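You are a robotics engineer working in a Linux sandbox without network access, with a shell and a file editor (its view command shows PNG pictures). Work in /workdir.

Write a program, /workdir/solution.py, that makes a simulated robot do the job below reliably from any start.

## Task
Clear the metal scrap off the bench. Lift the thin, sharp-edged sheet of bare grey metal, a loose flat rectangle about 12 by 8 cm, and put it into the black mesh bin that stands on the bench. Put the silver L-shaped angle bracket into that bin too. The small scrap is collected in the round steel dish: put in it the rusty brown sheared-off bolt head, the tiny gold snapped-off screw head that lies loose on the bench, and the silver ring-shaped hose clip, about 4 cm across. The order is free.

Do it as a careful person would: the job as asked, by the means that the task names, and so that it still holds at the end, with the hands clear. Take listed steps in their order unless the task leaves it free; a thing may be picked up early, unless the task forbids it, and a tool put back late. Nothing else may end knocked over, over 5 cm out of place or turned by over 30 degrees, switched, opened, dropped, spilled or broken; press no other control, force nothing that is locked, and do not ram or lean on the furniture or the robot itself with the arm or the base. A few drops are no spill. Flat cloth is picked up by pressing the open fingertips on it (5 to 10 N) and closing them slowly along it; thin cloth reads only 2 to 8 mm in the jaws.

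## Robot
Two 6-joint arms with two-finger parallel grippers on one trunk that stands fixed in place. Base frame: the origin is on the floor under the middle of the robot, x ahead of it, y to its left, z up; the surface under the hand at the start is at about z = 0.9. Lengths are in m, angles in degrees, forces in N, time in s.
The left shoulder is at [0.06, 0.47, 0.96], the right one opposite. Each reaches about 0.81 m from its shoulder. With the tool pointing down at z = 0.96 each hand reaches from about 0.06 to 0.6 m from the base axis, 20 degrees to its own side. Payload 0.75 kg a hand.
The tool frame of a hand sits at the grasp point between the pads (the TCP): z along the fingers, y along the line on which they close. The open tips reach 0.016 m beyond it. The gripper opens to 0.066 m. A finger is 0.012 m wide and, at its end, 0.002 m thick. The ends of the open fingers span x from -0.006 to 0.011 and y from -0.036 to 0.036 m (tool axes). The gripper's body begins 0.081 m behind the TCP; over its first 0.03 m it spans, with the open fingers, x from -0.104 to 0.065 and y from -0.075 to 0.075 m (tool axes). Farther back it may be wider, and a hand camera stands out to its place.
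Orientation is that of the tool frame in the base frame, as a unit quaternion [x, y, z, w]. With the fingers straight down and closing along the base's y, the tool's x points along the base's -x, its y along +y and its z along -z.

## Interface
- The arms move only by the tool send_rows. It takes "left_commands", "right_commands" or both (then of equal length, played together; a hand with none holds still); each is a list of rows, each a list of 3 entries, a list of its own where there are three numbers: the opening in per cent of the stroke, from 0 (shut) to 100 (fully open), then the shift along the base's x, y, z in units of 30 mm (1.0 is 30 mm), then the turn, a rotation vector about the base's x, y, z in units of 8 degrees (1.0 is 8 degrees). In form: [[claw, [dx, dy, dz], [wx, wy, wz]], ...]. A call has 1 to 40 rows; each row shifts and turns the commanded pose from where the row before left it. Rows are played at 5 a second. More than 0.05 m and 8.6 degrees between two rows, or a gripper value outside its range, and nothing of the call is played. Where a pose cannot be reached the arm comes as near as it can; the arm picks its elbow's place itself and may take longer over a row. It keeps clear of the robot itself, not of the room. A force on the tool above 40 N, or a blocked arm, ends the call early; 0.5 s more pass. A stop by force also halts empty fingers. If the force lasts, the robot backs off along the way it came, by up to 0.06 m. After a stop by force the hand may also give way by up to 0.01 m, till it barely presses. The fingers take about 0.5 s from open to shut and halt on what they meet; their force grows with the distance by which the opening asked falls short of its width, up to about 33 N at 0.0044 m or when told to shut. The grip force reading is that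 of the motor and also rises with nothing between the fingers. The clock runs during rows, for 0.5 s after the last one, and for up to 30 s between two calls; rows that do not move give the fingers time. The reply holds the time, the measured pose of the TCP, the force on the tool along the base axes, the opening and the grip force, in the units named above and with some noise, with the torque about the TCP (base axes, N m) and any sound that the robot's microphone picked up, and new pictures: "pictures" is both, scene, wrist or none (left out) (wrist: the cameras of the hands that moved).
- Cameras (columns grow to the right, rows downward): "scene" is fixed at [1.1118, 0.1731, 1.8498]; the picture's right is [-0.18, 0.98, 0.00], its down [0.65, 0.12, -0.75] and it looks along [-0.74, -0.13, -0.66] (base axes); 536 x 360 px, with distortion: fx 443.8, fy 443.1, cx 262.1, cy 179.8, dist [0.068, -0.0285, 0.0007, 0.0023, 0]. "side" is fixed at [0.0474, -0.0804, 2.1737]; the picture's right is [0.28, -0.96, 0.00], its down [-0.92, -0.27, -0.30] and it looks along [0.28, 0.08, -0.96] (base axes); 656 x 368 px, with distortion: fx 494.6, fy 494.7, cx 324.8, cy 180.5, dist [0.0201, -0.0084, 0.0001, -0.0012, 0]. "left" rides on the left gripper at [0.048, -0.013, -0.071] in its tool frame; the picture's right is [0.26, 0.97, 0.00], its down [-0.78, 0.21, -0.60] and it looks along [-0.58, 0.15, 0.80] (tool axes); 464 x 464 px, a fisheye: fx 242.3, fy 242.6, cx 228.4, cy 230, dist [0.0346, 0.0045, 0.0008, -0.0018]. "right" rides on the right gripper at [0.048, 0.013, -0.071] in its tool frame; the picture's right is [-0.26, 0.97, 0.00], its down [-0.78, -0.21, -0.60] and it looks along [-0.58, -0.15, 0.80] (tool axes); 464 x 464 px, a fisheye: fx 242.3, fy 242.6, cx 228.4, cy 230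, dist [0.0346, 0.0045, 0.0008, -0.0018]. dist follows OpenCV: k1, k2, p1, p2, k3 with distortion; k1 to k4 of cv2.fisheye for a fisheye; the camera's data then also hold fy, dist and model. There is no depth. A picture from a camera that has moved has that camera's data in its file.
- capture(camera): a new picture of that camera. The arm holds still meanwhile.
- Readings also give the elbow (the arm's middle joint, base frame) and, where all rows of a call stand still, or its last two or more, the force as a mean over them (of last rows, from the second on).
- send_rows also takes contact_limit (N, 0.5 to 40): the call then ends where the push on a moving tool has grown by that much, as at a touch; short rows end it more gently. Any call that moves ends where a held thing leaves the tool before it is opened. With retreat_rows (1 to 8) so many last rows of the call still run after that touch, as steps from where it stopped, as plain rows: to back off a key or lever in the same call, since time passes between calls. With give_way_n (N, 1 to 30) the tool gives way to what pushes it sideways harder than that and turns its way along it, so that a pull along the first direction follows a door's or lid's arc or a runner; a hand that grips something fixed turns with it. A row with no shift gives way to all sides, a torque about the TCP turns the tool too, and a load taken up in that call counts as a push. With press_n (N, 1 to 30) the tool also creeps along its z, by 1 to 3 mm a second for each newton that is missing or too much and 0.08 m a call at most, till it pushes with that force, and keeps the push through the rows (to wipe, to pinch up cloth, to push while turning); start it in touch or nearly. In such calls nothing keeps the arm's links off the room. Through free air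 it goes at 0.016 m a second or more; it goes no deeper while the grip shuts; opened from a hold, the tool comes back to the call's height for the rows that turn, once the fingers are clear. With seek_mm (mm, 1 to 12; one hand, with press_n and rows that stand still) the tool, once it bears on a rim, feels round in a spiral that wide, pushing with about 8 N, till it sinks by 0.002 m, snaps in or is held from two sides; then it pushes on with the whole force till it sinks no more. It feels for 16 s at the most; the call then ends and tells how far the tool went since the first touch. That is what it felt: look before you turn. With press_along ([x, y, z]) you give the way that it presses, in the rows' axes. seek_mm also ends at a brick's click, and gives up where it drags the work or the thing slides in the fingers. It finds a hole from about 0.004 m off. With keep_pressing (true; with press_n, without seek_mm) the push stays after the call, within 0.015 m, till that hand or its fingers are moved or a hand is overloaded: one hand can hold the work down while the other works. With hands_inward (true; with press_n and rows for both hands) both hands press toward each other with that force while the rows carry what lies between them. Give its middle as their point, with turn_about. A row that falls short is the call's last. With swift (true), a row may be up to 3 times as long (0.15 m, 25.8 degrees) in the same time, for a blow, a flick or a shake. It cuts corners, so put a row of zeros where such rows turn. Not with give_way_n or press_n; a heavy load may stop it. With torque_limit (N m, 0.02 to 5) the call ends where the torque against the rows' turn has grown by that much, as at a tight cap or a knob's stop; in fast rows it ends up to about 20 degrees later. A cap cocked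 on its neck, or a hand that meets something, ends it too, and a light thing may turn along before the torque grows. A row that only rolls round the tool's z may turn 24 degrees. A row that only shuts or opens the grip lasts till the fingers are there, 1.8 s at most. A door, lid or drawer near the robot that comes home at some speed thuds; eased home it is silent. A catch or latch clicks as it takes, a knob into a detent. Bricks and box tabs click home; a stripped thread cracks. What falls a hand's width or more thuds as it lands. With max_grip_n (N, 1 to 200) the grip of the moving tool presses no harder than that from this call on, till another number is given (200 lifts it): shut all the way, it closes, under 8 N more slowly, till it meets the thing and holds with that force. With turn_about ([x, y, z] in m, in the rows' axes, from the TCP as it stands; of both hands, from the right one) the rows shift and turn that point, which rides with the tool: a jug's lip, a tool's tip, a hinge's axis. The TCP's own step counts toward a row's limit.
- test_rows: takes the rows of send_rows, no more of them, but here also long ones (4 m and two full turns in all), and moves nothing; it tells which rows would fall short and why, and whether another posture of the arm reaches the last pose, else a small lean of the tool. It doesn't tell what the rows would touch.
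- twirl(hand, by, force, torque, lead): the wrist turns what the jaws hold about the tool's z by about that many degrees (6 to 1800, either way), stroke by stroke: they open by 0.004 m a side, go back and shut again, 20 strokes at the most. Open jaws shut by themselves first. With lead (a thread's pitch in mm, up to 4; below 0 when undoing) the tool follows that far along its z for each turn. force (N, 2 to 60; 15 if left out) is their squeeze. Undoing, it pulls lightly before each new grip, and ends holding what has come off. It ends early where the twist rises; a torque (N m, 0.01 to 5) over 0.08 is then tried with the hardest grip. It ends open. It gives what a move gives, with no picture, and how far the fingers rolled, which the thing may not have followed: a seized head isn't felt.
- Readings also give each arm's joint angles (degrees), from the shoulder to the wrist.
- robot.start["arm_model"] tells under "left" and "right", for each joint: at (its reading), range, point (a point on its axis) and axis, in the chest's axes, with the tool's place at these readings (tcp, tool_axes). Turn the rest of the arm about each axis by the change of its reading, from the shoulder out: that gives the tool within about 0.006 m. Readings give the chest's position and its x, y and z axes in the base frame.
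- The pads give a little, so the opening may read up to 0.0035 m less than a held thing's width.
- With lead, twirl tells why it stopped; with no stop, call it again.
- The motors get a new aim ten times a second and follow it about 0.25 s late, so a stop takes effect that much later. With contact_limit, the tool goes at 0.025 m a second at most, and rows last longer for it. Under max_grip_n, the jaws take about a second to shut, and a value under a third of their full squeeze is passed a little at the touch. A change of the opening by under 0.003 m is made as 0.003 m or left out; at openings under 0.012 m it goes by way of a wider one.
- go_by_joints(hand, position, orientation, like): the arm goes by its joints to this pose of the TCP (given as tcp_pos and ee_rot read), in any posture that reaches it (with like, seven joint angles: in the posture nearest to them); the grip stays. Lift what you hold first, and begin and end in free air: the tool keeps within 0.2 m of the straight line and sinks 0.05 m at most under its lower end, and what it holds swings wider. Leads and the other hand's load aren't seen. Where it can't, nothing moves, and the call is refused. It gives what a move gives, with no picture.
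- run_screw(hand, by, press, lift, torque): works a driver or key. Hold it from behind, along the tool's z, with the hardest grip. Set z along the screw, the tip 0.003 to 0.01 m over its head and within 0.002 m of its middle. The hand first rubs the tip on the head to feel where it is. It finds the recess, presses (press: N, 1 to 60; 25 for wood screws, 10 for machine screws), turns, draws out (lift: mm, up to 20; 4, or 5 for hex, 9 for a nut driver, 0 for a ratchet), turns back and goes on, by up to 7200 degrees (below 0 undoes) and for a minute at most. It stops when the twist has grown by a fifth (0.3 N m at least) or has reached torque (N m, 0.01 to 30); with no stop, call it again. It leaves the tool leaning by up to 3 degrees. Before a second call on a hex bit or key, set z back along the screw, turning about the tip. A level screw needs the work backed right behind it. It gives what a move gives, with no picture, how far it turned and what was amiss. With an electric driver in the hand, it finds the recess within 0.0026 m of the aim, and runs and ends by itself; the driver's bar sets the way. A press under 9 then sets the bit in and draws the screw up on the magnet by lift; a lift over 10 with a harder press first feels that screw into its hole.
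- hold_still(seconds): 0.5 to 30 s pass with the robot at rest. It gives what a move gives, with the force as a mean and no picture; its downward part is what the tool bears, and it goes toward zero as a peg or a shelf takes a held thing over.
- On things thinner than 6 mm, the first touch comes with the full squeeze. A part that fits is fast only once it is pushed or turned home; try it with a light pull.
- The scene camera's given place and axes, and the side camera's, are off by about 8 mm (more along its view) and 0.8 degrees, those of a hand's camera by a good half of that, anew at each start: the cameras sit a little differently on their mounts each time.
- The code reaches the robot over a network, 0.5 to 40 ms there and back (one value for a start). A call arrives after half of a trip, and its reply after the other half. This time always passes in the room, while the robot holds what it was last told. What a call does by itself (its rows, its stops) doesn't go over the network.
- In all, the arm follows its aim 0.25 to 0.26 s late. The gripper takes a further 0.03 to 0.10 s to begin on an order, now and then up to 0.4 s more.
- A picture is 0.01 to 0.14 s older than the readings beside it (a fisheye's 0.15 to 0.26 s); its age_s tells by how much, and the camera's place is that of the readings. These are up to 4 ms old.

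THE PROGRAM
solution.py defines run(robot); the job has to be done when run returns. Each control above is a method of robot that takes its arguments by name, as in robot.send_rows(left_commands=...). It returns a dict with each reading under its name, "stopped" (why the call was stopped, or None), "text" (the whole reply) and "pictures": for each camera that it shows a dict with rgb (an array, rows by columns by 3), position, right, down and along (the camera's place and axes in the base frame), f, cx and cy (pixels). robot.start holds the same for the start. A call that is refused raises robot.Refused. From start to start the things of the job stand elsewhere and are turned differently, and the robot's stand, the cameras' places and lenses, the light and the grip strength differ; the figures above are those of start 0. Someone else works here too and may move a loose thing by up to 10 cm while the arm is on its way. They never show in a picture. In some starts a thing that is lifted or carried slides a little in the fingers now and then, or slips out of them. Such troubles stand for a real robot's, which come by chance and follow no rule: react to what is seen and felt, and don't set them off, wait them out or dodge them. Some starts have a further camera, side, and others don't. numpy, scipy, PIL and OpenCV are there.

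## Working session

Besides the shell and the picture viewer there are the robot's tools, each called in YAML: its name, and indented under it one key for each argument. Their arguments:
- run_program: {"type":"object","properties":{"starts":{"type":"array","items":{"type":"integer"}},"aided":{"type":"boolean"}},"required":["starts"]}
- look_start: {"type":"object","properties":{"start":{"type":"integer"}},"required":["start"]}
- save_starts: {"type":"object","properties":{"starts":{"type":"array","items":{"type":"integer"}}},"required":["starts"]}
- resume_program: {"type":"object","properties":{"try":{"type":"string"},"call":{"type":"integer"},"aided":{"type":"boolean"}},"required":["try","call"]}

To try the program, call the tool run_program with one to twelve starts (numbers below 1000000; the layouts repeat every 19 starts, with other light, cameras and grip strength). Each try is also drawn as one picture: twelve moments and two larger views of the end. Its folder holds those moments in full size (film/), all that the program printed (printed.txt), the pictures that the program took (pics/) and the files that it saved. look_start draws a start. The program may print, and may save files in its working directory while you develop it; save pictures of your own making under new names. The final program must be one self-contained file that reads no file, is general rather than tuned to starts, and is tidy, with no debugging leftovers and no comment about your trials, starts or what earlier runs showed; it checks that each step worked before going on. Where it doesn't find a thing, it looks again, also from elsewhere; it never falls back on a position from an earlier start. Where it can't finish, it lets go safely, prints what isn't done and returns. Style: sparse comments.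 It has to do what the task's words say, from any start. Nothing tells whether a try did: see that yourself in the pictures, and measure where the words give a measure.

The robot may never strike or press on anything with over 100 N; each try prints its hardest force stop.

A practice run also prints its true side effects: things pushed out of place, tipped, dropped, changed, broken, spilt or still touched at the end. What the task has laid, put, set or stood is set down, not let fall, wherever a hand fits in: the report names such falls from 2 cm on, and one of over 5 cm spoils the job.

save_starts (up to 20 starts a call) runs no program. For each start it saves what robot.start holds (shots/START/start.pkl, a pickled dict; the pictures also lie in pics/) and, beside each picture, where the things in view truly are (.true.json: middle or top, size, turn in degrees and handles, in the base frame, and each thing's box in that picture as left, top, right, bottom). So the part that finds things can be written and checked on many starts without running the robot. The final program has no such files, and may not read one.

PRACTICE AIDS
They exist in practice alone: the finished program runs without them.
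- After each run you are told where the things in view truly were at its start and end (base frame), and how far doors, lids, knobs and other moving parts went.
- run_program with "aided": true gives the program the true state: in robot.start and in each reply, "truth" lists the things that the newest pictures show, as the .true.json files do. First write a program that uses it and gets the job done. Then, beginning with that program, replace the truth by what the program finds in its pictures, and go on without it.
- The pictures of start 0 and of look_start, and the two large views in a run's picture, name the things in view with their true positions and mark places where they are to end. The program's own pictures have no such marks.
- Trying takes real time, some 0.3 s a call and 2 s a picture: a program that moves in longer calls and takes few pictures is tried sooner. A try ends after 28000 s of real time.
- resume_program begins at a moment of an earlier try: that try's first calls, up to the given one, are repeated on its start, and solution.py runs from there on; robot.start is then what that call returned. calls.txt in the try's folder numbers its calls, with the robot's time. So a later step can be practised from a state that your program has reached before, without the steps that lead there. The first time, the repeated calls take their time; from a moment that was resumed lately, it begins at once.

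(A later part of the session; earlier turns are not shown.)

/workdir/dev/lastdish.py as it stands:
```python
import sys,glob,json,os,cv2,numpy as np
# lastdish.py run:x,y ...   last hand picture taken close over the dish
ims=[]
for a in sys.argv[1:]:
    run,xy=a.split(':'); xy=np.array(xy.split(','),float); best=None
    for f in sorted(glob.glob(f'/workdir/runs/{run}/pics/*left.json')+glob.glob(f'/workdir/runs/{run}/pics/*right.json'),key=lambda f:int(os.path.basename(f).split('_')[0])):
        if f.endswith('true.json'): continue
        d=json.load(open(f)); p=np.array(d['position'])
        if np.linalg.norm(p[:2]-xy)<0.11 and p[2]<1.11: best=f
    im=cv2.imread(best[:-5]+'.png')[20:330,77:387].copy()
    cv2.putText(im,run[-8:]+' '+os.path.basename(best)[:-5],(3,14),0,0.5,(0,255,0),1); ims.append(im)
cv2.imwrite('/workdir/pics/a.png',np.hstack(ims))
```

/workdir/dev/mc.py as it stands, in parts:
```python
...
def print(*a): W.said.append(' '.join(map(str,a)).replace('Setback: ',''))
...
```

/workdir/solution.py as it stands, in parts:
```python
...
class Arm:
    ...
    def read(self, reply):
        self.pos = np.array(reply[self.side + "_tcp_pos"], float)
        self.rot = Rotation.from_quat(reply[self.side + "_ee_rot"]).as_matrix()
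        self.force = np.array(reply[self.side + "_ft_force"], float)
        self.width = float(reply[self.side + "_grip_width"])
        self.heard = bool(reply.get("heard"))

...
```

```bash
cd /workdir && sed -n 48,582p solution.py
```

```text
def at(xy, z):
    xy = np.asarray(xy, float)[..., :2]
    return np.concatenate([xy, np.broadcast_to(z, xy.shape[:-1])[..., None]], -1)


def turn(axis, deg):
    """Rotation matrices about the x (0), y (1) or z (2) axis."""
    a = np.radians(deg)
    i, j = (axis + 1) % 3, (axis + 2) % 3
    m = np.zeros(np.shape(a) + (3, 3))
    m[..., axis, axis] = 1
    m[..., i, i] = m[..., j, j] = np.cos(a)
    m[..., j, i], m[..., i, j] = np.sin(a), -np.sin(a)
    return m


def turn_between(old, new):
    return np.degrees(Rotation.from_matrix(new @ old.T).as_rotvec())


def tool_frame(heading, lean=0.0, roll=0.0):
    """Fingers down, then leaning to point along the heading, then rolled about their own axis."""
    return turn(2, heading) @ turn(1, 180.0 - lean) @ turn(2, roll)


def grid(*axes):
    return np.stack(np.meshgrid(*axes, indexing="ij"), -1).reshape(-1, len(axes))


def circle(count):
    return toward(np.arange(count) * 360.0 / count)


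# ---------------------------------------------------------------- pictures

WOOD_TINT = np.array([0.19, 0.28])
OUT_OF_VIEW = -1000.0
FINGER = np.array([[x * s, y, z] for s in (-1, 1) for x, y, z in (
    (0.008, 0, 0.017), (0.008, 0.004, 0.017), (0.026, 0, -0.04), (0.022, 0.026, -0.03),
    (0.02, 0, -0.075), (0.02, 0.04, -0.075))])
FINGER_CORNER = np.array([[0.0075, -STROKE / 2, TIP], [0.0075, STROKE / 2, TIP]])


class Camera:
    def __init__(self, picture):
        self.pos = np.array(picture["position"], float)
        u, _, vt = np.linalg.svd(np.array([picture["right"], picture["down"], picture["along"]], float).T)
        self.axes = u @ vt
        self.focus = np.array([picture["f"], picture.get("fy", picture["f"])], float)
        self.middle = np.array([picture["cx"], picture["cy"]], float)
        self.dist = np.r_[picture.get("dist", []), np.zeros(5)][:5]
        self.fisheye = picture.get("model") == "fisheye"

    def project(self, pts):
        x, y, z = np.moveaxis((pts - self.pos) @ self.axes, -1, 0)
        k = self.dist
        if self.fisheye:
            r = np.hypot(x, y) + 1e-9
            t = np.arctan2(r, z)
            t2 = t * t
            s = t * (1 + t2 * (k[0] + t2 * (k[1] + t2 * (k[2] + t2 * k[3])))) / r
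            plane, seen = np.stack([x * s, y * s], -1), t < 1.5
        else:
            x, y = x / np.maximum(z, 1e-3), y / np.maximum(z, 1e-3)
            r2 = np.minimum(x * x + y * y, 2.0)
            s = 1 + r2 * (k[0] + r2 * (k[1] + r2 * k[4]))
            plane = np.stack([x * s + 2 * k[2] * x * y + k[3] * (r2 + 2 * x * x),
                              y * s + 2 * k[3] * x * y + k[2] * (r2 + 2 * y * y)], -1)
            seen = r2 < 1.5
        return np.where(seen[..., None], plane * self.focus + self.middle, OUT_OF_VIEW)


class View(Camera):
    """A picture as maps of how it differs from the bench's wood: light, grey, gold, metal and black."""

    def __init__(self, picture, room, wood=None, hand=None, mount=np.zeros(3), balls=()):
        super().__init__(picture)
        self.room, self.hand = room, hand
        rgb = np.asarray(picture["rgb"], np.float32)[..., :3]
        hidden = np.zeros(rgb.shape[:2], np.uint8)
        if hand is not None:
            self.pos = self.pos + hand[1] @ mount
            self.hide_fingers(hidden, *hand)
        for centre, radius in balls:
            u, v = self.project(centre)
            cv2.circle(hidden, (int(u), int(v)), int(self.focus[0] * radius / norm(centre - self.pos)) + 2, 1, -1)
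        self.clear = (hidden == 0).astype(np.float32)
        soft = np.log(cv2.GaussianBlur(rgb, (0, 0), 0.8) + 4.0)
        self.light = np.log(cv2.GaussianBlur(rgb, (0, 0), 0.5).mean(-1) + 4.0)
        red, yellow = soft[..., 0] - soft[..., 1], soft[..., 1] - soft[..., 2]
        top = at(grid(np.arange(room.edge + 0.04, 0.7, 0.01), np.arange(-0.7, 0.7, 0.01)), BENCH)
        samples = np.stack([self.sample(m, top) for m in (red, yellow, self.light)], -1)
        samples = samples[np.isfinite(samples).all(-1)]
        self.wood = commonest_colour(samples) if wood is None else wood
        alike = samples[(np.abs(samples - self.wood) < [0.1, 0.1, 1.0]).all(-1)]
        wood = np.median(alike, 0) if len(alike) > 40 else self.wood
        self.light = self.light - np.float32(wood[2])
        red, yellow = red - np.float32(wood[0]), yellow - np.float32(wood[1])
        a, b = (WOOD_TINT / (WOOD_TINT @ WOOD_TINT)).tolist()
        self.tint = -(red * a + yellow * b)
        self.grey = ramp(self.tint, 0.25, 0.75)
        self.gold = yellow - red
        self.metal = self.grey * ramp(self.light, -0.55, -0.2)
        self.black = 0.6 * np.clip(self.tint, 0, 1) - self.light

    def hide_fingers(self, hidden, pos, rot, width):
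        rows, cols = np.indices(hidden.shape)
        hidden[np.hypot(cols - self.middle[0], rows - self.middle[1]) > 1.08 * self.focus[0]] = 1
        hidden[rows > self.middle[1] + 0.62 * self.focus[1]] = 1
        t = np.linspace(0, 1, 6)[:, None, None, None]
        hull = (FINGER[:, None] * t + FINGER[None] * (1 - t)).reshape(-1, 3) + [0, width / 2, 0]
        for side in (-1, 1):
            uv = self.project(pos + (hull * [1, side, 1]) @ rot.T)
            outline = cv2.convexHull(uv[uv[:, 0] > OUT_OF_VIEW].astype(np.int32))
            cv2.fillConvexPoly(hidden, outline, 1)
            cv2.polylines(hidden, [outline], True, 1, 5)

    def without(self, pts):
        """The same picture with the area that the points span left out."""
        view, uv = copy.copy(self), self.project(pts)
        outline = cv2.convexHull(uv[uv[:, 0] > OUT_OF_VIEW].astype(np.int32))
        view.clear = cv2.fillConvexPoly(self.clear.copy(), outline, 0)
        return view

    def sample(self, layer, pts):
        """The layer's values where the points show; NaN where they are hidden or out of the picture."""
        return self.lookup(layer, self.project(pts))

    def lookup(self, layer, uv):
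        count = uv[..., 0].size
        flat = np.resize(uv.reshape(-1, 2), (-(-count // 1024) * 1024, 2)).reshape(-1, 1024, 2).astype(np.float32)
        values, clear = (cv2.remap(m, flat, None, cv2.INTER_LINEAR) for m in (layer, self.clear))
        return np.where(clear > 0.99, values, np.nan).ravel()[:count].reshape(uv.shape[:-1])

    def brought_down(self, fit):
        """Where the line of sight to x, y and a height above the bench meets the bench."""
        height = self.pos[2] - BENCH
        return self.pos[:2] + (fit[:2] - self.pos[:2]) * height / (height - fit[2])

    def pixel_size(self, pts):
        """Rough length on the bench that one pixel covers there."""
        reach = norm(pts - self.pos)
        return reach / self.focus[0] * np.sqrt(reach / np.maximum(self.pos[2] - pts[..., 2], 0.01))


def commonest_colour(samples):
    """The colour of the bench's wood in this camera, whatever its cast."""
    light = samples[samples[:, 2] > np.percentile(samples[:, 2], 80) - 0.6]
    alike = norm(light[::len(light) // 100 + 1, None, :2] - light[:, :2]) < 0.05
    return np.median(light[alike[np.argmax(alike.sum(1))]], 0)


def ramp(values, low, high):
    return np.clip((values - low) / (high - low), 0, 1)


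def behind_bin(room, eye, pts):
    """Whether the line of sight to the points passes through the bin."""
    if room.bin is None:
        return np.zeros(pts.shape[:-1], bool)
    ray = pts - eye
    first = np.clip((eye[2] - BENCH - BIN_HEIGHT) / np.maximum(-ray[..., 2], 1e-6), 0, 1)
    t = np.clip(ray[..., :2] @ (room.bin - eye[:2]) / (norm(ray[..., :2]) ** 2 + 1e-9), first, 1)
    nearest = eye + t[..., None] * ray
    return norm(nearest[..., :2] - room.bin) < BIN_FOOT + (BIN_RIM - BIN_FOOT) * (nearest[..., 2] - BENCH) / BIN_HEIGHT


def mean_seen(values, least=0.5):
    """Mean over the last axis, discounted where less than the given share of it was seen."""
    seen = np.isfinite(values).sum(-1)
    return np.nansum(values, -1) / np.maximum(seen, least * values.shape[-1])


def climb(score, start, steps, rounds=4):
    """Pattern search; score takes rows of parameters."""
    best, steps = np.array(start, float), np.array(steps, float)
    moves = grid(*[(0, -1, 1) if s else (0,) for s in steps])
    for _ in range(rounds):
        for _ in range(8):
            values = score(best + moves * steps)
            pick = int(np.argmax(values))
            best = best + moves[pick] * steps
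            if pick == 0:
                break
        steps /= 2
    return best, float(values[pick])


def peaks(places, values, apart, count):
    order, chosen = np.argsort(-values), []
    while len(order) and len(chosen) < count:
        chosen.append(order[0])
        order = order[norm(places[order, :2] - places[order[0], :2]) > apart]
    return chosen


def area(near, span, step):
    ticks = np.arange(-span, span + step / 2, step)
    return np.asarray(near)[:2] + grid(ticks, ticks)


def camera_mount(picture, pos, rot, brightest):
    """How far the hand's camera sits from its given place, from where the open fingertips show."""
    cam = Camera(picture)
    corners = pos + FINGER_CORNER @ rot.T
    seen = []
    for corner in corners:
        here, middle, back = cam.project(np.array([corner, corners.mean(0), corner - 0.012 * rot[:, 0]]))
        outward = (middle - here) / norm(middle - here) + (here - back) / norm(here - back)
        patch = cv2.resize(cv2.getRectSubPix(brightest, (71, 71), tuple(here.tolist())), None, fx=3, fy=3)
        low, high = np.percentile(patch, [2, 75])
        if high < 2 * low + 10:
            return None
        labels, _ = ndimage.label(patch < low + 0.4 * (high - low))
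        finger = np.argwhere(labels == 1 + np.argmax(np.bincount(labels.ravel())[1:]))[:, ::-1]
        seen.append(here + (finger[np.argsort(finger @ outward)[-5:]].mean(0) - 106) / 3)
    fit = optimize.least_squares(lambda d: (cam.project(corners - rot @ d) - seen).ravel(), np.zeros(3), x_scale=0.001)
    return fit.x if np.abs(fit.fun).max() < 4 and norm(fit.x) < 0.025 else None


# ---------------------------------------------------------------- finding things

def box_faces(low, high):
    """Corners of a box's faces, in the order -x, +x, -y, +y, -z, +z."""
    square = [(0, 0), (0, 1), (1, 1), (1, 0)]
    picks = [[np.roll([side, a, b], axis) for a, b in square] for axis in range(3) for side in (0, 1)]
    return np.where(picks, high, low)


BRACKET_FACES = np.array([box_faces([0, -LEG_WIDTH / 2, 0], [x, LEG_WIDTH / 2, z])
                          for x, z in ((LEG, 0.003), (0.003, LEG))])
BRACKET_LIES = {"flat": np.eye(3), "on edge": turn(0, 90), "tent": turn(1, 135)}


class Sighting:
    """A thing's place as one picture shows it; quality runs up to about 1, doubt is in metres."""

    def __init__(self, view, xy, quality, yaw=0.0, lie=None):
        self.xy, self.quality, self.yaw, self.lie = np.array(xy[:2], float), quality, yaw, lie
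        self.doubt = 0.02 if view.hand is None else 0.003 + 0.06 * norm(at(xy, BENCH) - view.hand[0])


def find_edge(view, near_y, span, x_range=(0.17, 0.42)):
    """The bench's near edge as its x at near_y, its slope and a quality."""
    ys = np.linspace(-span, span, 60)
    wood = (1 - view.grey) * ramp(view.light, -0.6, -0.25)

    def score(p, gap):
        line = np.stack([p[:, :1] + p[:, 1:] * ys, np.broadcast_to(near_y + ys, (len(p), len(ys)))], -1)
        inner, outer = (view.project(at(line + [s * gap, 0], BENCH)) for s in (1, -1))
        step = ramp(view.lookup(view.light, inner) - view.lookup(view.light, outer), 0, 0.35)
        step = np.maximum(step, view.lookup(view.grey - view.metal, outer))
        return mean_seen(view.lookup(wood, inner) * step, 0.4)

    gap = max(0.003, 1.5 * view.pixel_size(np.array([view.room.edge, near_y, BENCH])))
    tried = grid(np.arange(*x_range, gap * 0.7), np.arange(-0.2, 0.21, 0.7 * gap / span))
    best, quality = climb(lambda p: score(p, gap), tried[np.argmax(score(tried, gap))], [gap / 2, gap / span / 2], 2)
    best, _ = climb(lambda p: score(p, gap / 4), best, [gap / 3, gap / span / 3], 3)
    return best[0], best[1], quality


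def find_bin(view, near, span):
    ring = circle(48)

    def foot(p, gap):
        centre = p[:, None, :2]
        far = ((centre + BIN_FOOT * ring - view.pos[:2]) * ring).sum(-1) > 0
        z = BENCH + BIN_BAND * far + p[:, 2:]
        inner, outer = (view.sample(view.black, at(centre + (BIN_FOOT + s * gap) * ring, z)) for s in (-1, 1))
        return mean_seen(ramp(inner - outer, 0.05, 0.55), 0.5)

    def rim(p):
        pts = p[:, None] + at(BIN_RIM * ring, BENCH + BIN_HEIGHT)
        across = np.cross(at(ring[:, ::-1] * [-1, 1], 0.0), pts - view.pos)
        across *= 0.01 / norm(across)[..., None]
        inner, on, outer = (view.sample(view.black, pts + s * across) for s in (-1, 0, 1))
        return mean_seen(ramp(on - np.maximum(inner, outer), 0, 0.5), 0.35)

    def score(p, gap):
        return (foot(p, gap) + rim(p)) / 2 if view.hand is None else foot(p, gap)

    tried = at(area(near, span, 0.006), 0.0)
    tried = tried[tried[:, 0] > view.room.edge + BIN_FOOT - 0.02]
    tried = tried[mean_seen(view.sample(view.black, at(tried[:, None, :2] + 0.07 * circle(8), BENCH)) - 0.5, 0.1) >= 0]
    if not len(tried):
        return None
    fits = [climb(lambda p: score(p, 0.006), tried[i], [0.004, 0.004, 0.004], 3)
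            for i in peaks(tried, score(tried, 0.01), 0.03, 4)]
    best, quality = max(fits, key=lambda f: f[1] - 2 * abs(f[0][2]))
    if quality < 0.55 or abs(best[2]) > 0.05:
        return None
    return Sighting(view, view.brought_down(best), quality)


def find_dish(view, near, span):
    ring = circle(40)

    def score(p, gap):
        z = np.broadcast_to(BENCH + DISH_HEIGHT + p[:, 2:], (len(p), len(ring)))
        core, inner, outer = (view.sample(view.grey, at(p[:, None, :2] + r * ring, z))
                              for r in (0.04, DISH_RIM - gap, DISH_RIM + gap + 0.002))
        return mean_seen(inner - outer, 0.5) * mean_seen(core, 0.2)

    tried = at(area(near, span, 0.007), 0.0)
    tried = tried[(tried[:, 0] > view.room.edge + 0.04) & (tried[:, 0] < REACH - 0.04)]
    if view.room.bin is not None:
        tried = tried[norm(tried[:, :2] - view.room.bin) > BIN_FOOT + 0.05]
    steel = view.grey * ramp(view.light, -1.2, -0.7)
    tried = tried[mean_seen(view.sample(steel, at(tried[:, None, :2] + 0.04 * circle(12), BENCH + 0.03)), 0.2) > 0.4]
    if not len(tried):
        return None
    gap = max(0.003, 1.5 * view.pixel_size(at(near, BENCH)))
    fits = [climb(lambda p: score(p, min(gap, 0.006)), tried[i], [0.004, 0.004, 0.004 * (view.hand is not None)], 3)
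            for i in peaks(tried, score(tried, 0.009), 0.03, 3)]
    best, quality = max(fits, key=lambda f: f[1])
    return Sighting(view, best, quality) if quality > 0.6 and abs(best[2]) < 0.03 else None


def sheet_outline(p, inset):
    """Points round the sheet for rows of x, y, scale and yaw."""
    long, short = np.linspace(-0.85, 0.85, 12), np.linspace(-0.8, 0.8, 8)
    unit = np.vstack([np.c_[long, np.full(12, s)] for s in (-1, 1)] + [np.c_[np.full(8, s), short] for s in (-1, 1)])
    flat = unit * (p[:, 2, None, None] * SHEET / 2 - inset)
    return at(p[:, None, :2], 0.0) + at(flat, BENCH + 0.002) @ np.swapaxes(turn(2, p[:, 3]), -1, -2)


def find_sheet(view, near, span):
    def score(p, gap):
        inner, outer = (view.sample(view.metal, sheet_outline(p, s * gap)) for s in (1, -1))
        return mean_seen(inner - outer, 0.65)

    places = area(near, span, 0.008)
    places = places[mean_seen(view.sample(view.metal, at(places[:, None] + 0.028 * circle(8), BENCH))) > 0.8]
    places = places[places[:, 0] > view.room.edge - 0.03]
    if not len(places):
        return []
    tried = np.array([[x, y, 1, yaw] for x, y in places for yaw in range(0, 180, 10)], float)
    fits = []
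    for i in peaks(tried, score(tried, 0.008), 0.03, 3):
        gap = max(0.0015, 1.2 * view.pixel_size(at(tried[i], BENCH)))
        steps = np.array([0.003, 0.003, 0.04 * (view.hand is not None), 3])
        rough, _ = climb(lambda p: score(p, 4 * gap) + score(p, 2 * gap) + score(p, gap), tried[i], steps, 2)
        fine, _ = climb(lambda p: score(p, 2 * gap) + score(p, gap) + score(p, gap / 2), rough, steps / 2, 3)
        fits.append((fine, score(fine[None], max(2 * gap, 0.004))[0]))
    best, quality = max(fits, key=lambda f: f[1])
    if quality < 0.72 or abs(best[2] - 1) > 0.2:
        return []
    return [Sighting(view, best, quality, wrap(best[3], 180))]


class TopView:
    """Part of a picture redrawn as if seen from straight above."""

    def __init__(self, view, near, span, z, step=0.001):
        places = area(near, span, step)
        side = int(round(math.sqrt(len(places))))
        self.view, self.step, self.places = view, step, places.reshape(side, side, 2)
        pts = at(self.places, z)
        self.uv = view.project(pts)
        self.uv[behind_bin(view.room, view.pos, pts) | (view.pixel_size(pts) > 0.0024)] = OUT_OF_VIEW

    def layer(self, values):
        return self.view.lookup(values, self.uv)

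    def slope(self, values):
        """The layer's gradient as complex numbers."""
        along_x, along_y = np.gradient(self.layer(values))
        return along_x + 1j * along_y

    def ring_mean(self, field, inner, outer, order=0, sector=360):
        """Mean over a ring round each cell; of order 1 and 2, how far the field lies along the radius."""
        ticks = np.arange(-int(outer / self.step) - 1, int(outer / self.step) + 2) * self.step
        arm = ticks[:, None] + 1j * ticks
        ring = (np.abs(arm) >= inner) & (np.abs(arm) <= outer) & (np.abs(np.angle(arm, True)) <= sector / 2)
        kernel = ring * np.exp(1j * order * np.angle(arm)) / ring.sum()
        known = np.nan_to_num(field)
        real, imag, seen = (cv2.filter2D(m.astype(np.float32), -1, k.astype(np.float32), borderType=cv2.BORDER_CONSTANT)
                            for m, k in ((known.real, kernel.real), (known.imag, kernel.imag),
                                         (np.isfinite(field), np.abs(kernel))))
        return (real + imag) / np.maximum(seen, 0.75)

    def strongest(self, response, least, apart=0.015):
        strong = response > least
        places, values = self.places[strong], response[strong]
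        for i in peaks(places, values, apart, 10):
            weights = np.maximum(values - 0.85 * values[i], 0) * (norm(places - places[i]) < 0.005)
            yield weights @ places / weights.sum(), float(values[i])


def around(view, layer, xy, z, radii, count=24):
    """The layer's values on circles round a place, one row for each radius."""
    return view.sample(layer, at(xy + np.array(radii)[:, None, None] * circle(count), z))


def share(condition, values):
    return condition.sum() / max(np.isfinite(values).sum(), 1)


def middling(values):
    values = values[np.isfinite(values)]
    return float(np.median(values)) if len(values) else np.nan


def find_screw(view, near, span, floor=BENCH):
    z, found = floor + 0.003, []
    top = TopView(view, near, span, z)
    glare = ramp(view.tint, 0, 0.6) * ramp(view.light, 0, 0.3)
    brass = (view.gold + 0.09 * np.clip(view.tint, 0, 1)) * (1 + 2 * glare)
    brass = np.minimum(brass, 0.4 - 0.3 * np.minimum(glare, 0.6))
    yellow = top.layer(np.where(view.tint < 0.6 + 0.25 * glare, brass, np.minimum(brass, 0)))
    spot = top.ring_mean(yellow, 0, 0.004) - top.ring_mean(np.maximum(yellow, 0), 0.01, 0.016)
    for xy, _ in top.strongest(spot, 0.05):
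        close = norm(top.places - xy) < 0.009
        base = max(middling(around(view, brass, xy, z, (0.012, 0.016))), 0)
        peak = np.nanpercentile(yellow[close], 92) - base
        blob = close & (yellow > base + peak / 2)
        beyond = around(view, brass, xy, z, (0.012, 0.016, 0.022))
        size = blob.sum() * top.step ** 2
        shine = middling(around(view, view.light, xy, z, (0.002, 0.0035)))
        peak += 0.25 * np.clip(shine, -0.6, 0.4)
        if peak > 0.14 and 3e-5 < size < 1.9e-4 and share(beyond > base + peak / 2, beyond) < 0.06:
            found.append(Sighting(view, top.places[blob].mean(0), min(1.0, peak / 0.3) * np.isfinite(beyond).mean()))
    return found


def find_bolt(view, near, span, floor=BENCH):
    z, found = floor + 0.004, []
    top = TopView(view, near, span, z)
    contrast = view.light if floor == BENCH else view.tint
    slope = top.slope(contrast)
    whole, far_side = (top.ring_mean(slope / np.hypot(np.abs(slope), 0.03), 0.006, 0.0095, 1, sector)
                       for sector in (360, 230))
    brink = view.room.edge + 0.028
    for xy, roundness in top.strongest(np.where(top.places[..., 0] < brink, far_side, whole), 0.62):
        inner, light, tint, gold = (middling(around(view, m, xy, z, (0.001, 0.003, 0.0045)))
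                                    for m in (contrast, view.light, view.tint, view.gold))
        on_top = (circle(24)[:, 0] > -0.1) | (xy[0] > brink)
        outer, metal, grey = (around(view, m, xy, z, radii)[:, on_top] for m, radii in (
            (contrast, (0.0115, 0.014)), (view.metal, (0.007, 0.011)), (view.grey, (0.012,))))
        depth = middling(outer) - inner
        rusty = 0.18 < depth and light > -1.5 and -0.25 < tint < 0.4 and -0.25 < gold < -0.02
        core, rim = (middling(outer) - middling(around(view, contrast, xy, z, (r,))) for r in (0.0015, 0.0055))
        apart = share(outer > inner + 0.5 * depth, outer)
        on_wood = share(metal > 0.6, metal) < 0.15 and middling(grey) < 0.5
        if rusty and apart > 0.8 and (floor > BENCH or (on_wood and rim > 0.55 * core)):
            found.append(Sighting(view, xy, roundness * apart))
    return found


def find_clip(view, near, span, floor=BENCH):
    z, found = floor + 0.009, []
    top = TopView(view, near, span, z)
    slopes = top.slope(view.light), 0.4 * top.slope(view.tint)
    edges = sum(s * s for s in slopes) / (sum(np.abs(s) ** 2 for s in slopes) + 0.025 ** 2)
    outline = top.ring_mean(edges, CLIP_RADIUS - 0.002, CLIP_RADIUS + 0.002, 2)
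    for xy, roundness in top.strongest(outline, 0.48):
        hole = around(view, view.grey, xy, z, (0.004, 0.009, 0.013))
        beside = np.nan_to_num(around(view, view.metal, xy, z, (0.023, 0.025, 0.027), 72)).mean(0)
        beyond = np.nan_to_num(around(view, view.metal, xy, z, (0.036,), 72)).mean(0)
        housing = ndimage.gaussian_filter1d(beside - beyond, 3, mode="wrap")
        if floor > BENCH or (share(hole < 0.5, hole) > 0.85 and housing.max() > 0.2):
            found.append(Sighting(view, xy, roundness, 5.0 * np.argmax(housing)))
    return found


def bracket_points(pts, lie, xy, yaw):
    """Places points of the bracket, given from its fold with the legs along x and z, as it lies on the bench."""
    rot = turn(2, yaw) @ BRACKET_LIES[lie]
    outline = np.array([[x, y, z] for x, z in ((0, 0), (LEG, 0), (0, LEG)) for y in (-LEG_WIDTH / 2, LEG_WIDTH / 2)])
    lying = outline @ BRACKET_LIES[lie].T
    middle = np.r_[(lying.min(0) + lying.max(0))[:2] / 2, lying[:, 2].min()]
    return pts @ rot.T + at(xy, BENCH) - turn(2, yaw) @ middle


def draw_bracket(eye, lie, xy, yaw, step, half):
    """Top-view stencils of the bracket: faces that must look grey, faces that may mirror the wood, and edges."""
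    faces = bracket_points(BRACKET_FACES, lie, xy, yaw)
    middles = faces.mean(2)
    normals = middles - middles.mean(1, keepdims=True)
    flat = eye[:2] + (faces[..., :2] - eye[:2]) * (eye[2] - BENCH) / (eye[2] - faces[..., 2:])
    outlines = np.round(((flat - xy) / step + half)[..., ::-1] * 16).astype(np.int32)
    facing = ((eye - middles) * normals).sum(-1) / norm(normals)
    kinds, edges = np.zeros((2, 2 * half + 1, 2 * half + 1), np.uint8)
    for leg in np.argsort([-facing[0, 5], -facing[1, 1]]):
        for face in np.flatnonzero(facing[leg] > 0):
            grey = normals[leg, face, 2] > 0.6 * norm(normals[leg, face]) or (lie, leg, face) == ("flat", 1, 1)
            cv2.fillConvexPoly(kinds, outlines[leg, face], 1 if grey else 2, shift=4)
            cv2.fillConvexPoly(edges, outlines[leg, face], 0, shift=4)
            cv2.polylines(edges, [outlines[leg, face]], True, 1, shift=4)
    return [m.astype(np.float32) for m in (kinds == 1, kinds == 2, edges)]


def fit_bracket(view, near):
    step, half, slack = 0.002, 38, 15
    top = TopView(view, near, (half + slack) * step, BENCH, step)
    slope = np.hypot(np.abs(top.slope(view.light)), 0.5 * np.abs(top.slope(view.tint)))
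    grey, edge = top.layer(view.grey), slope / np.hypot(slope, 0.06)
    maps = [np.nan_to_num(m, nan=hidden).astype(np.float32) for m, hidden in (
        (2 * grey - 1, -0.25), (0.6 * grey - 0.05, -0.05), (3 * (edge - 0.6), -0.5), (-grey, 0.0))]

    def match(lie, xy, yaw):
        stencils = draw_bracket(view.pos, lie, xy, yaw, step, half)
        body = stencils[0] + stencils[1]
        stencils.append(cv2.dilate(body, np.ones((9, 9))) - cv2.dilate(body, np.ones((3, 3))))
        scores = sum(cv2.matchTemplate(m, s, cv2.TM_CCORR) for m, s in zip(maps, stencils))
        i, j = np.unravel_index(np.argmax(scores), scores.shape)
        return scores[i, j], lie, top.places[i + half, j + half], yaw, (i, j), stencils

    def best_of(poses, count):
        return sorted((match(*pose) for pose in poses), key=lambda fit: -fit[0])[:count]

    fits = best_of([(lie, near, yaw) for lie in BRACKET_LIES for yaw in range(0, 360, 12)], 8)
    for spread, count in ((6, 3), (3, 1), (1.5, 1)):
        fits = best_of([(lie, xy, yaw + k * spread) for _, lie, xy, yaw, *_ in fits for k in (-1, 0, 1)], count)
    _, lie, xy, yaw, (i, j), stencils = fits[0]
    window = np.s_[i:i + 2 * half + 1, j:j + 2 * half + 1]
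    on_faces, on_edges, wood_round = (mean_seen(m[window][stencils[k] > 0], least) if stencils[k].any() else 0.0
                                      for m, k, least in ((grey, 0, 0.8), (edge, 2, 0.8), (1 - grey, 3, 0.7)))
    return Sighting(view, xy, math.sqrt(on_faces) * on_edges * wood_round ** 2, wrap(yaw), lie)


def find_bracket(view, near, span):
    for sheet in find_sheet(view, near, span + 0.08):
        view = view.without(sheet_outline(np.array([[*sheet.xy, 1, sheet.yaw]]), -0.004)[0])
    top = TopView(view, near, span + 0.05, BENCH + 0.005, 0.002)
    metal = top.layer(view.metal)
    lump = top.ring_mean(metal, 0, 0.018) * top.ring_mean(1 - top.layer(view.grey), 0.025, 0.06) ** 2
    lump[np.abs(top.places - near[:2]).max(-1) > span] = 0
    lump[top.places[..., 0] < view.room.edge] = 0
    fits = [fit_bracket(view, xy) for xy, _ in itertools.islice(top.strongest(lump, 0.08, 0.05), 3)]
    return [fit for fit in fits if fit.quality > 0.42]


# ---------------------------------------------------------------- arms
```

```bash
cd /workdir && python - <<'EOF'
import ast,re,collections
s=open('solution.py').read(); t=ast.parse(s)
defs=[]
for n in ast.walk(t):
    if isinstance(n,(ast.FunctionDef,ast.ClassDef)): defs.append(n.name)
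for n in t.body:
    if isinstance(n,ast.Assign):
        for tg in n.targets:
            defs+= [x.id for x in ast.walk(tg) if isinstance(x,ast.Name)]
for d in defs:
    if len(re.findall(r'\b'+d+r'\b',s))<2: print('unused',d)
# unused locals / params / attributes
for f in ast.walk(t):
    if isinstance(f,ast.FunctionDef):
        st={x.id for x in ast.walk(f) if isinstance(x,ast.Name) and isinstance(x.ctx,ast.Store)}|{a.arg for a in f.args.args}
        ld={x.id for x in ast.walk(f) if isinstance(x,ast.Name) and isinstance(x.ctx,ast.Load)}
        u=st-ld-{'_','self'}
        if u: print(f.name,u)
st={x.attr for x in ast.walk(t) if isinstance(x,ast.Attribute) and isinstance(x.ctx,ast.Store)}
ld={x.attr for x in ast.walk(t) if isinstance(x,ast.Attribute) and isinstance(x.ctx,ast.Load)}
print('attrs',st-ld)
EOF
```

```text
unused run
attrs set()
```

```bash
cd /workdir && cp solution.py dev/final_c.txt && rm -rf dev/src_c && cp -r src dev/src_c && md5sum solution.py
```

```text
54f5a62e05f2961567c6cd4119fb14d3  solution.py
```

run_program:
  starts: [577,578,579,580,581,582,583,584,585,586,587,588]

```text
start 577: the program ran to its end; ended at 456 s after 351 calls; force stops 0; side effects: none; picture: runs/038_start577/film.png
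truly, at the start (base frame, m): box cover plate middle [0.38, -0.12, 0.901], turned -90.0 degrees; waste paper basket middle [0.539, 0.08, 1.045], turned 86.0 degrees; angle bracket middle [0.478, -0.267, 0.925], turned 53.0 degrees; sheared bolt head middle [0.328, 0.363, 0.905], turned -74.0 degrees; steel parts dish middle [0.486, 0.419, 0.921], turned 78.0 degrees; snapped screw head middle [0.257, 0.205, 0.904], turned 16.0 degrees; hose clip middle [0.341, 0.175, 0.906], turned -48.0 degrees; ten millimetre washer middle [0.57, -0.615, 0.901], turned -65.0 degrees; ten millimetre nut middle [0.6, -0.565, 0.904], turned -90.0 degrees
truly, at the end (base frame, m): box cover plate middle [0.513, 0.057, 0.905], turned -138.0 degrees; waste paper basket middle [0.538, 0.08, 1.045], turned 86.0 degrees; angle bracket middle [0.567, 0.133, 0.929], turned -3.0 degrees; sheared bolt head middle [0.461, 0.431, 0.919], turned -89.0 degrees; steel parts dish middle [0.484, 0.416, 0.921], turned 81.0 degrees; snapped screw head middle [0.46, 0.392, 0.918], turned 39.0 degrees; hose clip middle [0.51, 0.415, 0.92], turned 111.0 degrees; ten millimetre washer middle [0.57, -0.615, 0.901], turned -65.0 degrees; ten millimetre nut middle [0.6, -0.565, 0.904], turned -90.0 degrees
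truly, parts that move: clear bit cover turns from 0 (shut) to 200 (open) degrees: 200 at the start, 200 to 200 on the way, 200 at the end; gauge spindle turns from 0 (shut) to 122 (open) degrees: 0 at the start, 0 to 0 on the way, 0 at the end; red peak hand turns from 0 (shut) to 124 (open) degrees: 0 at the start, 0 to 0 on the way, 0 at the end; purple case lid turns from 0 (shut) to 191 (open) degrees: 190.6 at the start, 190.6 to 190.6 on the way, 190.6 at the end
All the scrap is cleared.

start 578: the program ran to its end; ended at 446 s after 354 calls; force stops 0; side effects: none; picture: runs/038_start578/film.png
truly, at the start (base frame, m): box cover plate middle [0.38, -0.32, 0.901], turned -90.0 degrees; waste paper basket middle [0.521, -0.111, 1.045], turned -98.0 degrees; angle bracket middle [0.397, -0.435, 0.925], turned -80.0 degrees; sheared bolt head middle [0.326, 0.24, 0.905], turned -19.0 degrees; steel parts dish middle [0.451, 0.299, 0.921], turned -33.0 degrees; snapped screw head middle [0.323, -0.097, 0.904], turned 148.0 degrees; hose clip middle [0.296, -0.002, 0.906], turned -12.0 degrees
truly, at the end (base frame, m): box cover plate middle [0.507, -0.082, 0.905], turned -144.0 degrees; waste paper basket middle [0.522, -0.108, 1.045], turned -97.0 degrees; angle bracket middle [0.545, -0.141, 0.929], turned -169.0 degrees; sheared bolt head middle [0.426, 0.32, 0.919], turned -35.0 degrees; steel parts dish middle [0.45, 0.3, 0.921], turned -35.0 degrees; snapped screw head middle [0.424, 0.284, 0.918], turned 40.0 degrees; hose clip middle [0.471, 0.301, 0.92], turned 70.0 degrees
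truly, parts that move: purple case lid turns from 0 (shut) to 191 (open) degrees: 190.6 at the start, 190.6 to 190.6 on the way, 190.6 at the end; clear bit cover turns from 0 (shut) to 200 (open) degrees: 200 at the start, 200 to 200 on the way, 200 at the end
All the scrap is cleared.

start 579: the program ran to its end; ended at 495 s after 381 calls; force stops 0; side effects: none; picture: runs/038_start579/film.png
truly, at the start (base frame, m): box cover plate middle [0.38, -0.42, 0.901], turned -90.0 degrees; waste paper basket middle [0.532, -0.16, 1.045], turned 82.0 degrees; angle bracket middle [0.406, -0.555, 0.925], turned 7.0 degrees; sheared bolt head middle [0.289, 0.234, 0.905], turned 71.0 degrees; steel parts dish middle [0.475, 0.134, 0.921], turned 87.0 degrees; snapped screw head middle [0.29, -0.191, 0.904], turned -30.0 degrees; hose clip middle [0.342, 0.077, 0.906], turned 50.0 degrees
truly, at the end (base frame, m): box cover plate middle [0.506, -0.144, 0.905], turned -70.0 degrees; waste paper basket middle [0.531, -0.159, 1.045], turned 82.0 degrees; angle bracket middle [0.577, -0.209, 0.929], turned 117.0 degrees; sheared bolt head middle [0.449, 0.153, 0.919], turned 56.0 degrees; steel parts dish middle [0.475, 0.133, 0.921], turned 87.0 degrees; snapped screw head middle [0.452, 0.113, 0.918], turned -54.0 degrees; hose clip middle [0.502, 0.133, 0.92], turned 85.0 degrees
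truly, parts that move: purple case lid turns from 0 (shut) to 191 (open) degrees: 190.6 at the start, 190.6 to 190.6 on the way, 190.6 at the end; clear bit cover turns from 0 (shut) to 200 (open) degrees: 200 at the start, 200 to 200 on the way, 200 at the end; shaft clip slides from 0 (shut) to 2 (open) mm: -0 at the start, -0 to -0 on the way, -0 at the end
All the scrap is cleared.

start 580: the program ran to its end; ended at 414 s after 330 calls; force stops 0; side effects: none; picture: runs/038_start580/film.png
truly, at the start (base frame, m): box cover plate middle [0.38, -0.12, 0.901], turned -90.0 degrees; waste paper basket middle [0.511, 0.094, 1.045], turned 93.0 degrees; angle bracket middle [0.496, -0.237, 0.925], turned -6.0 degrees; sheared bolt head middle [0.32, 0.368, 0.905], turned -12.0 degrees; steel parts dish middle [0.492, 0.338, 0.921], turned -163.0 degrees; snapped screw head middle [0.354, 0.178, 0.904], turned 77.0 degrees; hose clip middle [0.279, 0.28, 0.906], turned 117.0 degrees; ten millimetre washer middle [0.57, -0.615, 0.901], turned -65.0 degrees; ten millimetre nut middle [0.6, -0.565, 0.904], turned -90.0 degrees
truly, at the end (base frame, m): box cover plate middle [0.508, 0.113, 0.905], turned -108.0 degrees; waste paper basket middle [0.51, 0.096, 1.045], turned 93.0 degrees; angle bracket middle [0.467, 0.033, 0.929], turned -117.0 degrees; sheared bolt head middle [0.461, 0.334, 0.919], turned 29.0 degrees; steel parts dish middle [0.492, 0.337, 0.921], turned -165.0 degrees; snapped screw head middle [0.484, 0.3, 0.918], turned -19.0 degrees; hose clip middle [0.51, 0.355, 0.92], turned 153.0 degrees; ten millimetre washer middle [0.57, -0.615, 0.901], turned -65.0 degrees; ten millimetre nut middle [0.6, -0.565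, 0.904], turned -90.0 degrees
truly, parts that move: clear bit cover turns from 0 (shut) to 200 (open) degrees: 200 at the start, 200 to 200 on the way, 200 at the end; purple case lid turns from 0 (shut) to 191 (open) degrees: 190.6 at the start, 190.6 to 190.6 on the way, 190.6 at the end; gauge spindle turns from 0 (shut) to 122 (open) degrees: 0 at the start, 0 to 0 on the way, 0 at the end; red peak hand turns from 0 (shut) to 124 (open) degrees: 0 at the start, 0 to 0 on the way, 0 at the end
All the scrap is cleared.

start 581: the program ran to its end; ended at 503 s after 396 calls; force stops 0; side effects: none; picture: runs/038_start581/film.png
truly, at the start (base frame, m): box cover plate middle [0.38, -0.12, 0.901], turned -90.0 degrees; waste paper basket middle [0.511, 0.131, 1.045], turned -80.0 degrees; angle bracket middle [0.473, -0.271, 0.925], turned 48.0 degrees; sheared bolt head middle [0.304, 0.375, 0.905], turned -46.0 degrees; steel parts dish middle [0.498, 0.458, 0.921], turned 103.0 degrees; snapped screw head middle [0.34, 0.358, 0.904], turned -8.0 degrees; hose clip middle [0.271, 0.23, 0.906], turned 110.0 degrees; ten millimetre washer middle [0.57, -0.615, 0.901], turned -65.0 degrees; ten millimetre nut middle [0.6, -0.565, 0.904], turned -90.0 degrees
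truly, at the end (base frame, m): box cover plate middle [0.49, 0.1, 0.905], turned -123.0 degrees; waste paper basket middle [0.508, 0.129, 1.045], turned -80.0 degrees; angle bracket middle [0.546, 0.191, 0.929], turned 58.0 degrees; sheared bolt head middle [0.472, 0.477, 0.919], turned -40.0 degrees; steel parts dish middle [0.498, 0.457, 0.921], turned 103.0 degrees; hose clip middle [0.511, 0.457, 0.92], turned -111.0 degrees; ten millimetre washer middle [0.57, -0.615, 0.901], turned -65.0 degrees; ten millimetre nut middle [0.6, -0.565, 0.904], turned -90.0 degrees
truly, parts that move: clear bit cover turns from 0 (shut) to 200 (open) degrees: 200 at the start, 200 to 200 on the way, 200 at the end; purple case lid turns from 0 (shut) to 191 (open) degrees: 190.6 at the start, 190.6 to 190.6 on the way, 190.6 at the end; gauge spindle turns from 0 (shut) to 122 (open) degrees: 0 at the start, 0 to 0 on the way, 0 at the end; red peak hand turns from 0 (shut) to 124 (open) degrees: 0 at the start, 0 to 0 on the way, 0 at the end
Setback: the clip is no longer under the hand.
All the scrap is cleared.

start 582: the program ran to its end; ended at 462 s after 353 calls; force stops 0; side effects: none; picture: runs/038_start582/film.png
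truly, at the start (base frame, m): box cover plate middle [0.38, -0.42, 0.901], turned -90.0 degrees; waste paper basket middle [0.53, -0.2, 1.045], turned -90.0 degrees; angle bracket middle [0.405, -0.581, 0.925], turned -41.0 degrees; sheared bolt head middle [0.291, 0.13, 0.905], turned -148.0 degrees; steel parts dish middle [0.455, 0.194, 0.921], turned -39.0 degrees; snapped screw head middle [0.253, 0.014, 0.904], turned -107.0 degrees; hose clip middle [0.443, 0.02, 0.906], turned -58.0 degrees
truly, at the end (base frame, m): box cover plate middle [0.549, -0.226, 0.905], turned 126.0 degrees; waste paper basket middle [0.531, -0.201, 1.045], turned -90.0 degrees; angle bracket middle [0.586, -0.161, 0.929], turned -76.0 degrees; sheared bolt head middle [0.431, 0.214, 0.919], turned -102.0 degrees; steel parts dish middle [0.455, 0.194, 0.921], turned -39.0 degrees; snapped screw head middle [0.428, 0.173, 0.918], turned -92.0 degrees; hose clip middle [0.485, 0.195, 0.92], turned 115.0 degrees
truly, parts that move: clear bit cover turns from 0 (shut) to 200 (open) degrees: 200 at the start, 200 to 200 on the way, 200 at the end; purple case lid turns from 0 (shut) to 191 (open) degrees: 190.6 at the start, 190.6 to 190.6 on the way, 190.6 at the end
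All the scrap is cleared.

start 583: the program ran to its end; ended at 480 s after 379 calls; force stops 0; side effects: none; picture: runs/038_start583/film.png
truly, at the start (base frame, m): box cover plate middle [0.43, -0.37, 0.901], turned -90.0 degrees; waste paper basket middle [0.58, -0.15, 1.045], turned -90.0 degrees; angle bracket middle [0.509, -0.335, 0.925], turned 19.0 degrees; sheared bolt head middle [0.316, 0.213, 0.905], turned 163.0 degrees; steel parts dish middle [0.531, 0.233, 0.921], turned 26.0 degrees; snapped screw head middle [0.415, -0.118, 0.904], turned 166.0 degrees; hose clip middle [0.438, 0.09, 0.906], turned 171.0 degrees
truly, at the end (base frame, m): box cover plate middle [0.591, -0.119, 0.905], turned -157.0 degrees; waste paper basket middle [0.582, -0.148, 1.045], turned -90.0 degrees; angle bracket middle [0.492, -0.116, 0.921], turned -156.0 degrees; sheared bolt head middle [0.504, 0.252, 0.919], turned 149.0 degrees; steel parts dish middle [0.531, 0.231, 0.921], turned 27.0 degrees; snapped screw head middle [0.503, 0.207, 0.918], turned -150.0 degrees; hose clip middle [0.543, 0.226, 0.92], turned -93.0 degrees
truly, parts that move: purple case lid turns from 0 (shut) to 191 (open) degrees: 190.6 at the start, 190.6 to 190.6 on the way, 190.6 at the end; clear bit cover turns from 0 (shut) to 200 (open) degrees: 200 at the start, 200 to 200 on the way, 200 at the end
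All the scrap is cleared.

start 584: the program ran to its end; ended at 406 s after 326 calls; force stops 0; side effects: none; picture: runs/038_start584/film.png
truly, at the start (base frame, m): box cover plate middle [0.38, -0.32, 0.901], turned -90.0 degrees; waste paper basket middle [0.545, -0.125, 1.045], turned -179.0 degrees; angle bracket middle [0.446, -0.418, 0.925], turned 153.0 degrees; sheared bolt head middle [0.425, 0.326, 0.905], turned -122.0 degrees; steel parts dish middle [0.498, 0.153, 0.921], turned 77.0 degrees; snapped screw head middle [0.362, 0.005, 0.904], turned -59.0 degrees; hose clip middle [0.325, 0.103, 0.906], turned 11.0 degrees
truly, at the end (base frame, m): box cover plate middle [0.527, -0.119, 0.908], turned -46.0 degrees; waste paper basket middle [0.542, -0.123, 1.045], turned -179.0 degrees; angle bracket middle [0.544, -0.156, 0.929], turned 133.0 degrees; sheared bolt head middle [0.472, 0.173, 0.919], turned -149.0 degrees; steel parts dish middle [0.497, 0.155, 0.921], turned 77.0 degrees; snapped screw head middle [0.472, 0.135, 0.918], turned -3.0 degrees; hose clip middle [0.527, 0.158, 0.92], turned 79.0 degrees
truly, parts that move: purple case lid turns from 0 (shut) to 191 (open) degrees: 190.6 at the start, 190.6 to 190.6 on the way, 190.6 at the end; clear bit cover turns from 0 (shut) to 200 (open) degrees: 200 at the start, 200 to 200 on the way, 200 at the end; gauge spindle turns from 0 (shut) to 122 (open) degrees: 0 at the start, 0 to 0 on the way, 0 at the end
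All the scrap is cleared.

start 585: the program ran to its end; ended at 409 s after 341 calls; force stops 0; side effects: none; picture: runs/038_start585/film.png
truly, at the start (base frame, m): box cover plate middle [0.38, -0.37, 0.901], turned -90.0 degrees; waste paper basket middle [0.533, -0.165, 1.045], turned 86.0 degrees; angle bracket middle [0.469, -0.482, 0.925], turned 89.0 degrees; sheared bolt head middle [0.451, 0.074, 0.905], turned 1.0 degrees; steel parts dish middle [0.477, 0.216, 0.921], turned 11.0 degrees; snapped screw head middle [0.373, 0.014, 0.904], turned -56.0 degrees; hose clip middle [0.281, -0.046, 0.906], turned 100.0 degrees
truly, at the end (base frame, m): box cover plate middle [0.516, -0.138, 0.905], turned -43.0 degrees; waste paper basket middle [0.532, -0.164, 1.045], turned 85.0 degrees; angle bracket middle [0.61, -0.159, 0.929], turned 31.0 degrees; sheared bolt head middle [0.452, 0.238, 0.919], turned -35.0 degrees; steel parts dish middle [0.477, 0.216, 0.921], turned 11.0 degrees; snapped screw head middle [0.452, 0.197, 0.918], turned -116.0 degrees; hose clip middle [0.498, 0.213, 0.92], turned 104.0 degrees
truly, parts that move: purple case lid turns from 0 (shut) to 191 (open) degrees: 190.6 at the start, 190.6 to 190.6 on the way, 190.6 at the end; clear bit cover turns from 0 (shut) to 200 (open) degrees: 200 at the start, 200 to 200 on the way, 200 at the end; gauge spindle turns from 0 (shut) to 122 (open) degrees: 0 at the start, 0 to 0 on the way, 0 at the end; red peak hand turns from 0 (shut) to 124 (open) degrees: 0 at the start, 0 to 0 on the way, 0 at the end
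All the scrap is cleared.

start 586: the program ran to its end; ended at 414 s after 332 calls; force stops 0; side effects: none; picture: runs/038_start586/film.png
truly, at the start (base frame, m): box cover plate middle [0.43, -0.42, 0.901], turned -90.0 degrees; waste paper basket middle [0.606, -0.248, 1.045], turned 0.0 degrees; angle bracket middle [0.438, -0.559, 0.925], turned 104.0 degrees; sheared bolt head middle [0.408, 0.26, 0.905], turned -40.0 degrees; steel parts dish middle [0.536, 0.184, 0.921], turned -82.0 degrees; snapped screw head middle [0.372, -0.049, 0.904], turned 111.0 degrees; hose clip middle [0.443, 0.015, 0.906], turned -10.0 degrees
truly, at the end (base frame, m): box cover plate middle [0.614, -0.282, 0.905], turned 112.0 degrees; waste paper basket middle [0.605, -0.251, 1.045], turned -1.0 degrees; angle bracket middle [0.604, -0.181, 0.921], turned 143.0 degrees; sheared bolt head middle [0.512, 0.208, 0.919], turned -52.0 degrees; steel parts dish middle [0.537, 0.184, 0.921], turned -81.0 degrees; snapped screw head middle [0.511, 0.167, 0.918], turned 72.0 degrees; hose clip middle [0.561, 0.184, 0.92], turned 50.0 degrees
truly, parts that move: clear bit cover turns from 0 (shut) to 200 (open) degrees: 200 at the start, 200 to 200 on the way, 200 at the end; purple case lid turns from 0 (shut) to 191 (open) degrees: 190.6 at the start, 190.6 to 190.6 on the way, 190.6 at the end
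All the scrap is cleared.

start 587: the program ran to its end; ended at 510 s after 388 calls; force stops 0; side effects: none; picture: runs/038_start587/film.png
truly, at the start (base frame, m): box cover plate middle [0.43, -0.17, 0.901], turned -90.0 degrees; waste paper basket middle [0.566, 0.1, 1.045], turned 89.0 degrees; angle bracket middle [0.523, -0.325, 0.925], turned 54.0 degrees; sheared bolt head middle [0.511, 0.445, 0.905], turned 27.0 degrees; steel parts dish middle [0.541, 0.333, 0.921], turned 83.0 degrees; snapped screw head middle [0.375, 0.129, 0.904], turned 90.0 degrees; hose clip middle [0.337, 0.217, 0.906], turned 60.0 degrees
truly, at the end (base frame, m): box cover plate middle [0.594, 0.098, 0.905], turned -26.0 degrees; waste paper basket middle [0.568, 0.099, 1.045], turned 88.0 degrees; angle bracket middle [0.484, 0.093, 0.921], turned -123.0 degrees; sheared bolt head middle [0.503, 0.329, 0.919], turned 5.0 degrees; steel parts dish middle [0.539, 0.332, 0.921], turned 80.0 degrees; hose clip middle [0.553, 0.35, 0.92], turned 129.0 degrees
truly, parts that move: gauge spindle turns from 0 (shut) to 122 (open) degrees: 0 at the start, 0 to 0 on the way, 0 at the end; red peak hand turns from 0 (shut) to 124 (open) degrees: 0 at the start, 0 to 0 on the way, 0 at the end; purple case lid turns from 0 (shut) to 191 (open) degrees: 190.6 at the start, 190.6 to 190.6 on the way, 190.6 at the end; clear bit cover turns from 0 (shut) to 200 (open) degrees: 200 at the start, 200 to 200 on the way, 200 at the end
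All the scrap is cleared.

start 588: the program ran to its end; ended at 548 s after 407 calls; force stops 0; side effects: none; picture: runs/038_start588/film.png
truly, at the start (base frame, m): box cover plate middle [0.38, -0.12, 0.901], turned -90.0 degrees; waste paper basket middle [0.53, 0.1, 1.045], turned -90.0 degrees; angle bracket middle [0.459, -0.278, 0.925], turned 56.0 degrees; sheared bolt head middle [0.255, 0.357, 0.905], turned -8.0 degrees; steel parts dish middle [0.5, 0.37, 0.921], turned -90.0 degrees; snapped screw head middle [0.257, 0.148, 0.904], turned 48.0 degrees; hose clip middle [0.38, 0.365, 0.906], turned -136.0 degrees; ten millimetre washer middle [0.57, -0.615, 0.901], turned -65.0 degrees; ten millimetre nut middle [0.6, -0.565, 0.904], turned -90.0 degrees
truly, at the end (base frame, m): box cover plate middle [0.562, 0.095, 0.905], turned -51.0 degrees; waste paper basket middle [0.532, 0.099, 1.045], turned -90.0 degrees; angle bracket middle [0.49, 0.162, 0.921], turned 74.0 degrees; sheared bolt head middle [0.472, 0.392, 0.919], turned -29.0 degrees; steel parts dish middle [0.5, 0.37, 0.921], turned -90.0 degrees; hose clip middle [0.512, 0.373, 0.92], turned -112.0 degrees; ten millimetre washer middle [0.57, -0.615, 0.901], turned -65.0 degrees; ten millimetre nut middle [0.6, -0.565, 0.904], turned -90.0 degrees
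truly, parts that move: clear bit cover turns from 0 (shut) to 200 (open) degrees: 200 at the start, 200 to 200 on the way, 200 at the end; gauge spindle turns from 0 (shut) to 122 (open) degrees: 0 at the start, 0 to 0 on the way, 0 at the end; red peak hand turns from 0 (shut) to 124 (open) degrees: 0 at the start, 0 to 0 on the way, 0 at the end; purple case lid turns from 0 (shut) to 191 (open) degrees: 190.6 at the start, 190.6 to 190.6 on the way, 190.6 at the end
Setback: the screw is no longer under the hand.
All the scrap is cleared.
```

```bash
cd /workdir && python dev/lastdish.py 038_start581:0.498,0.457 038_start587:0.539,0.332 038_start588:0.5,0.37
```

```text
(no output)
```

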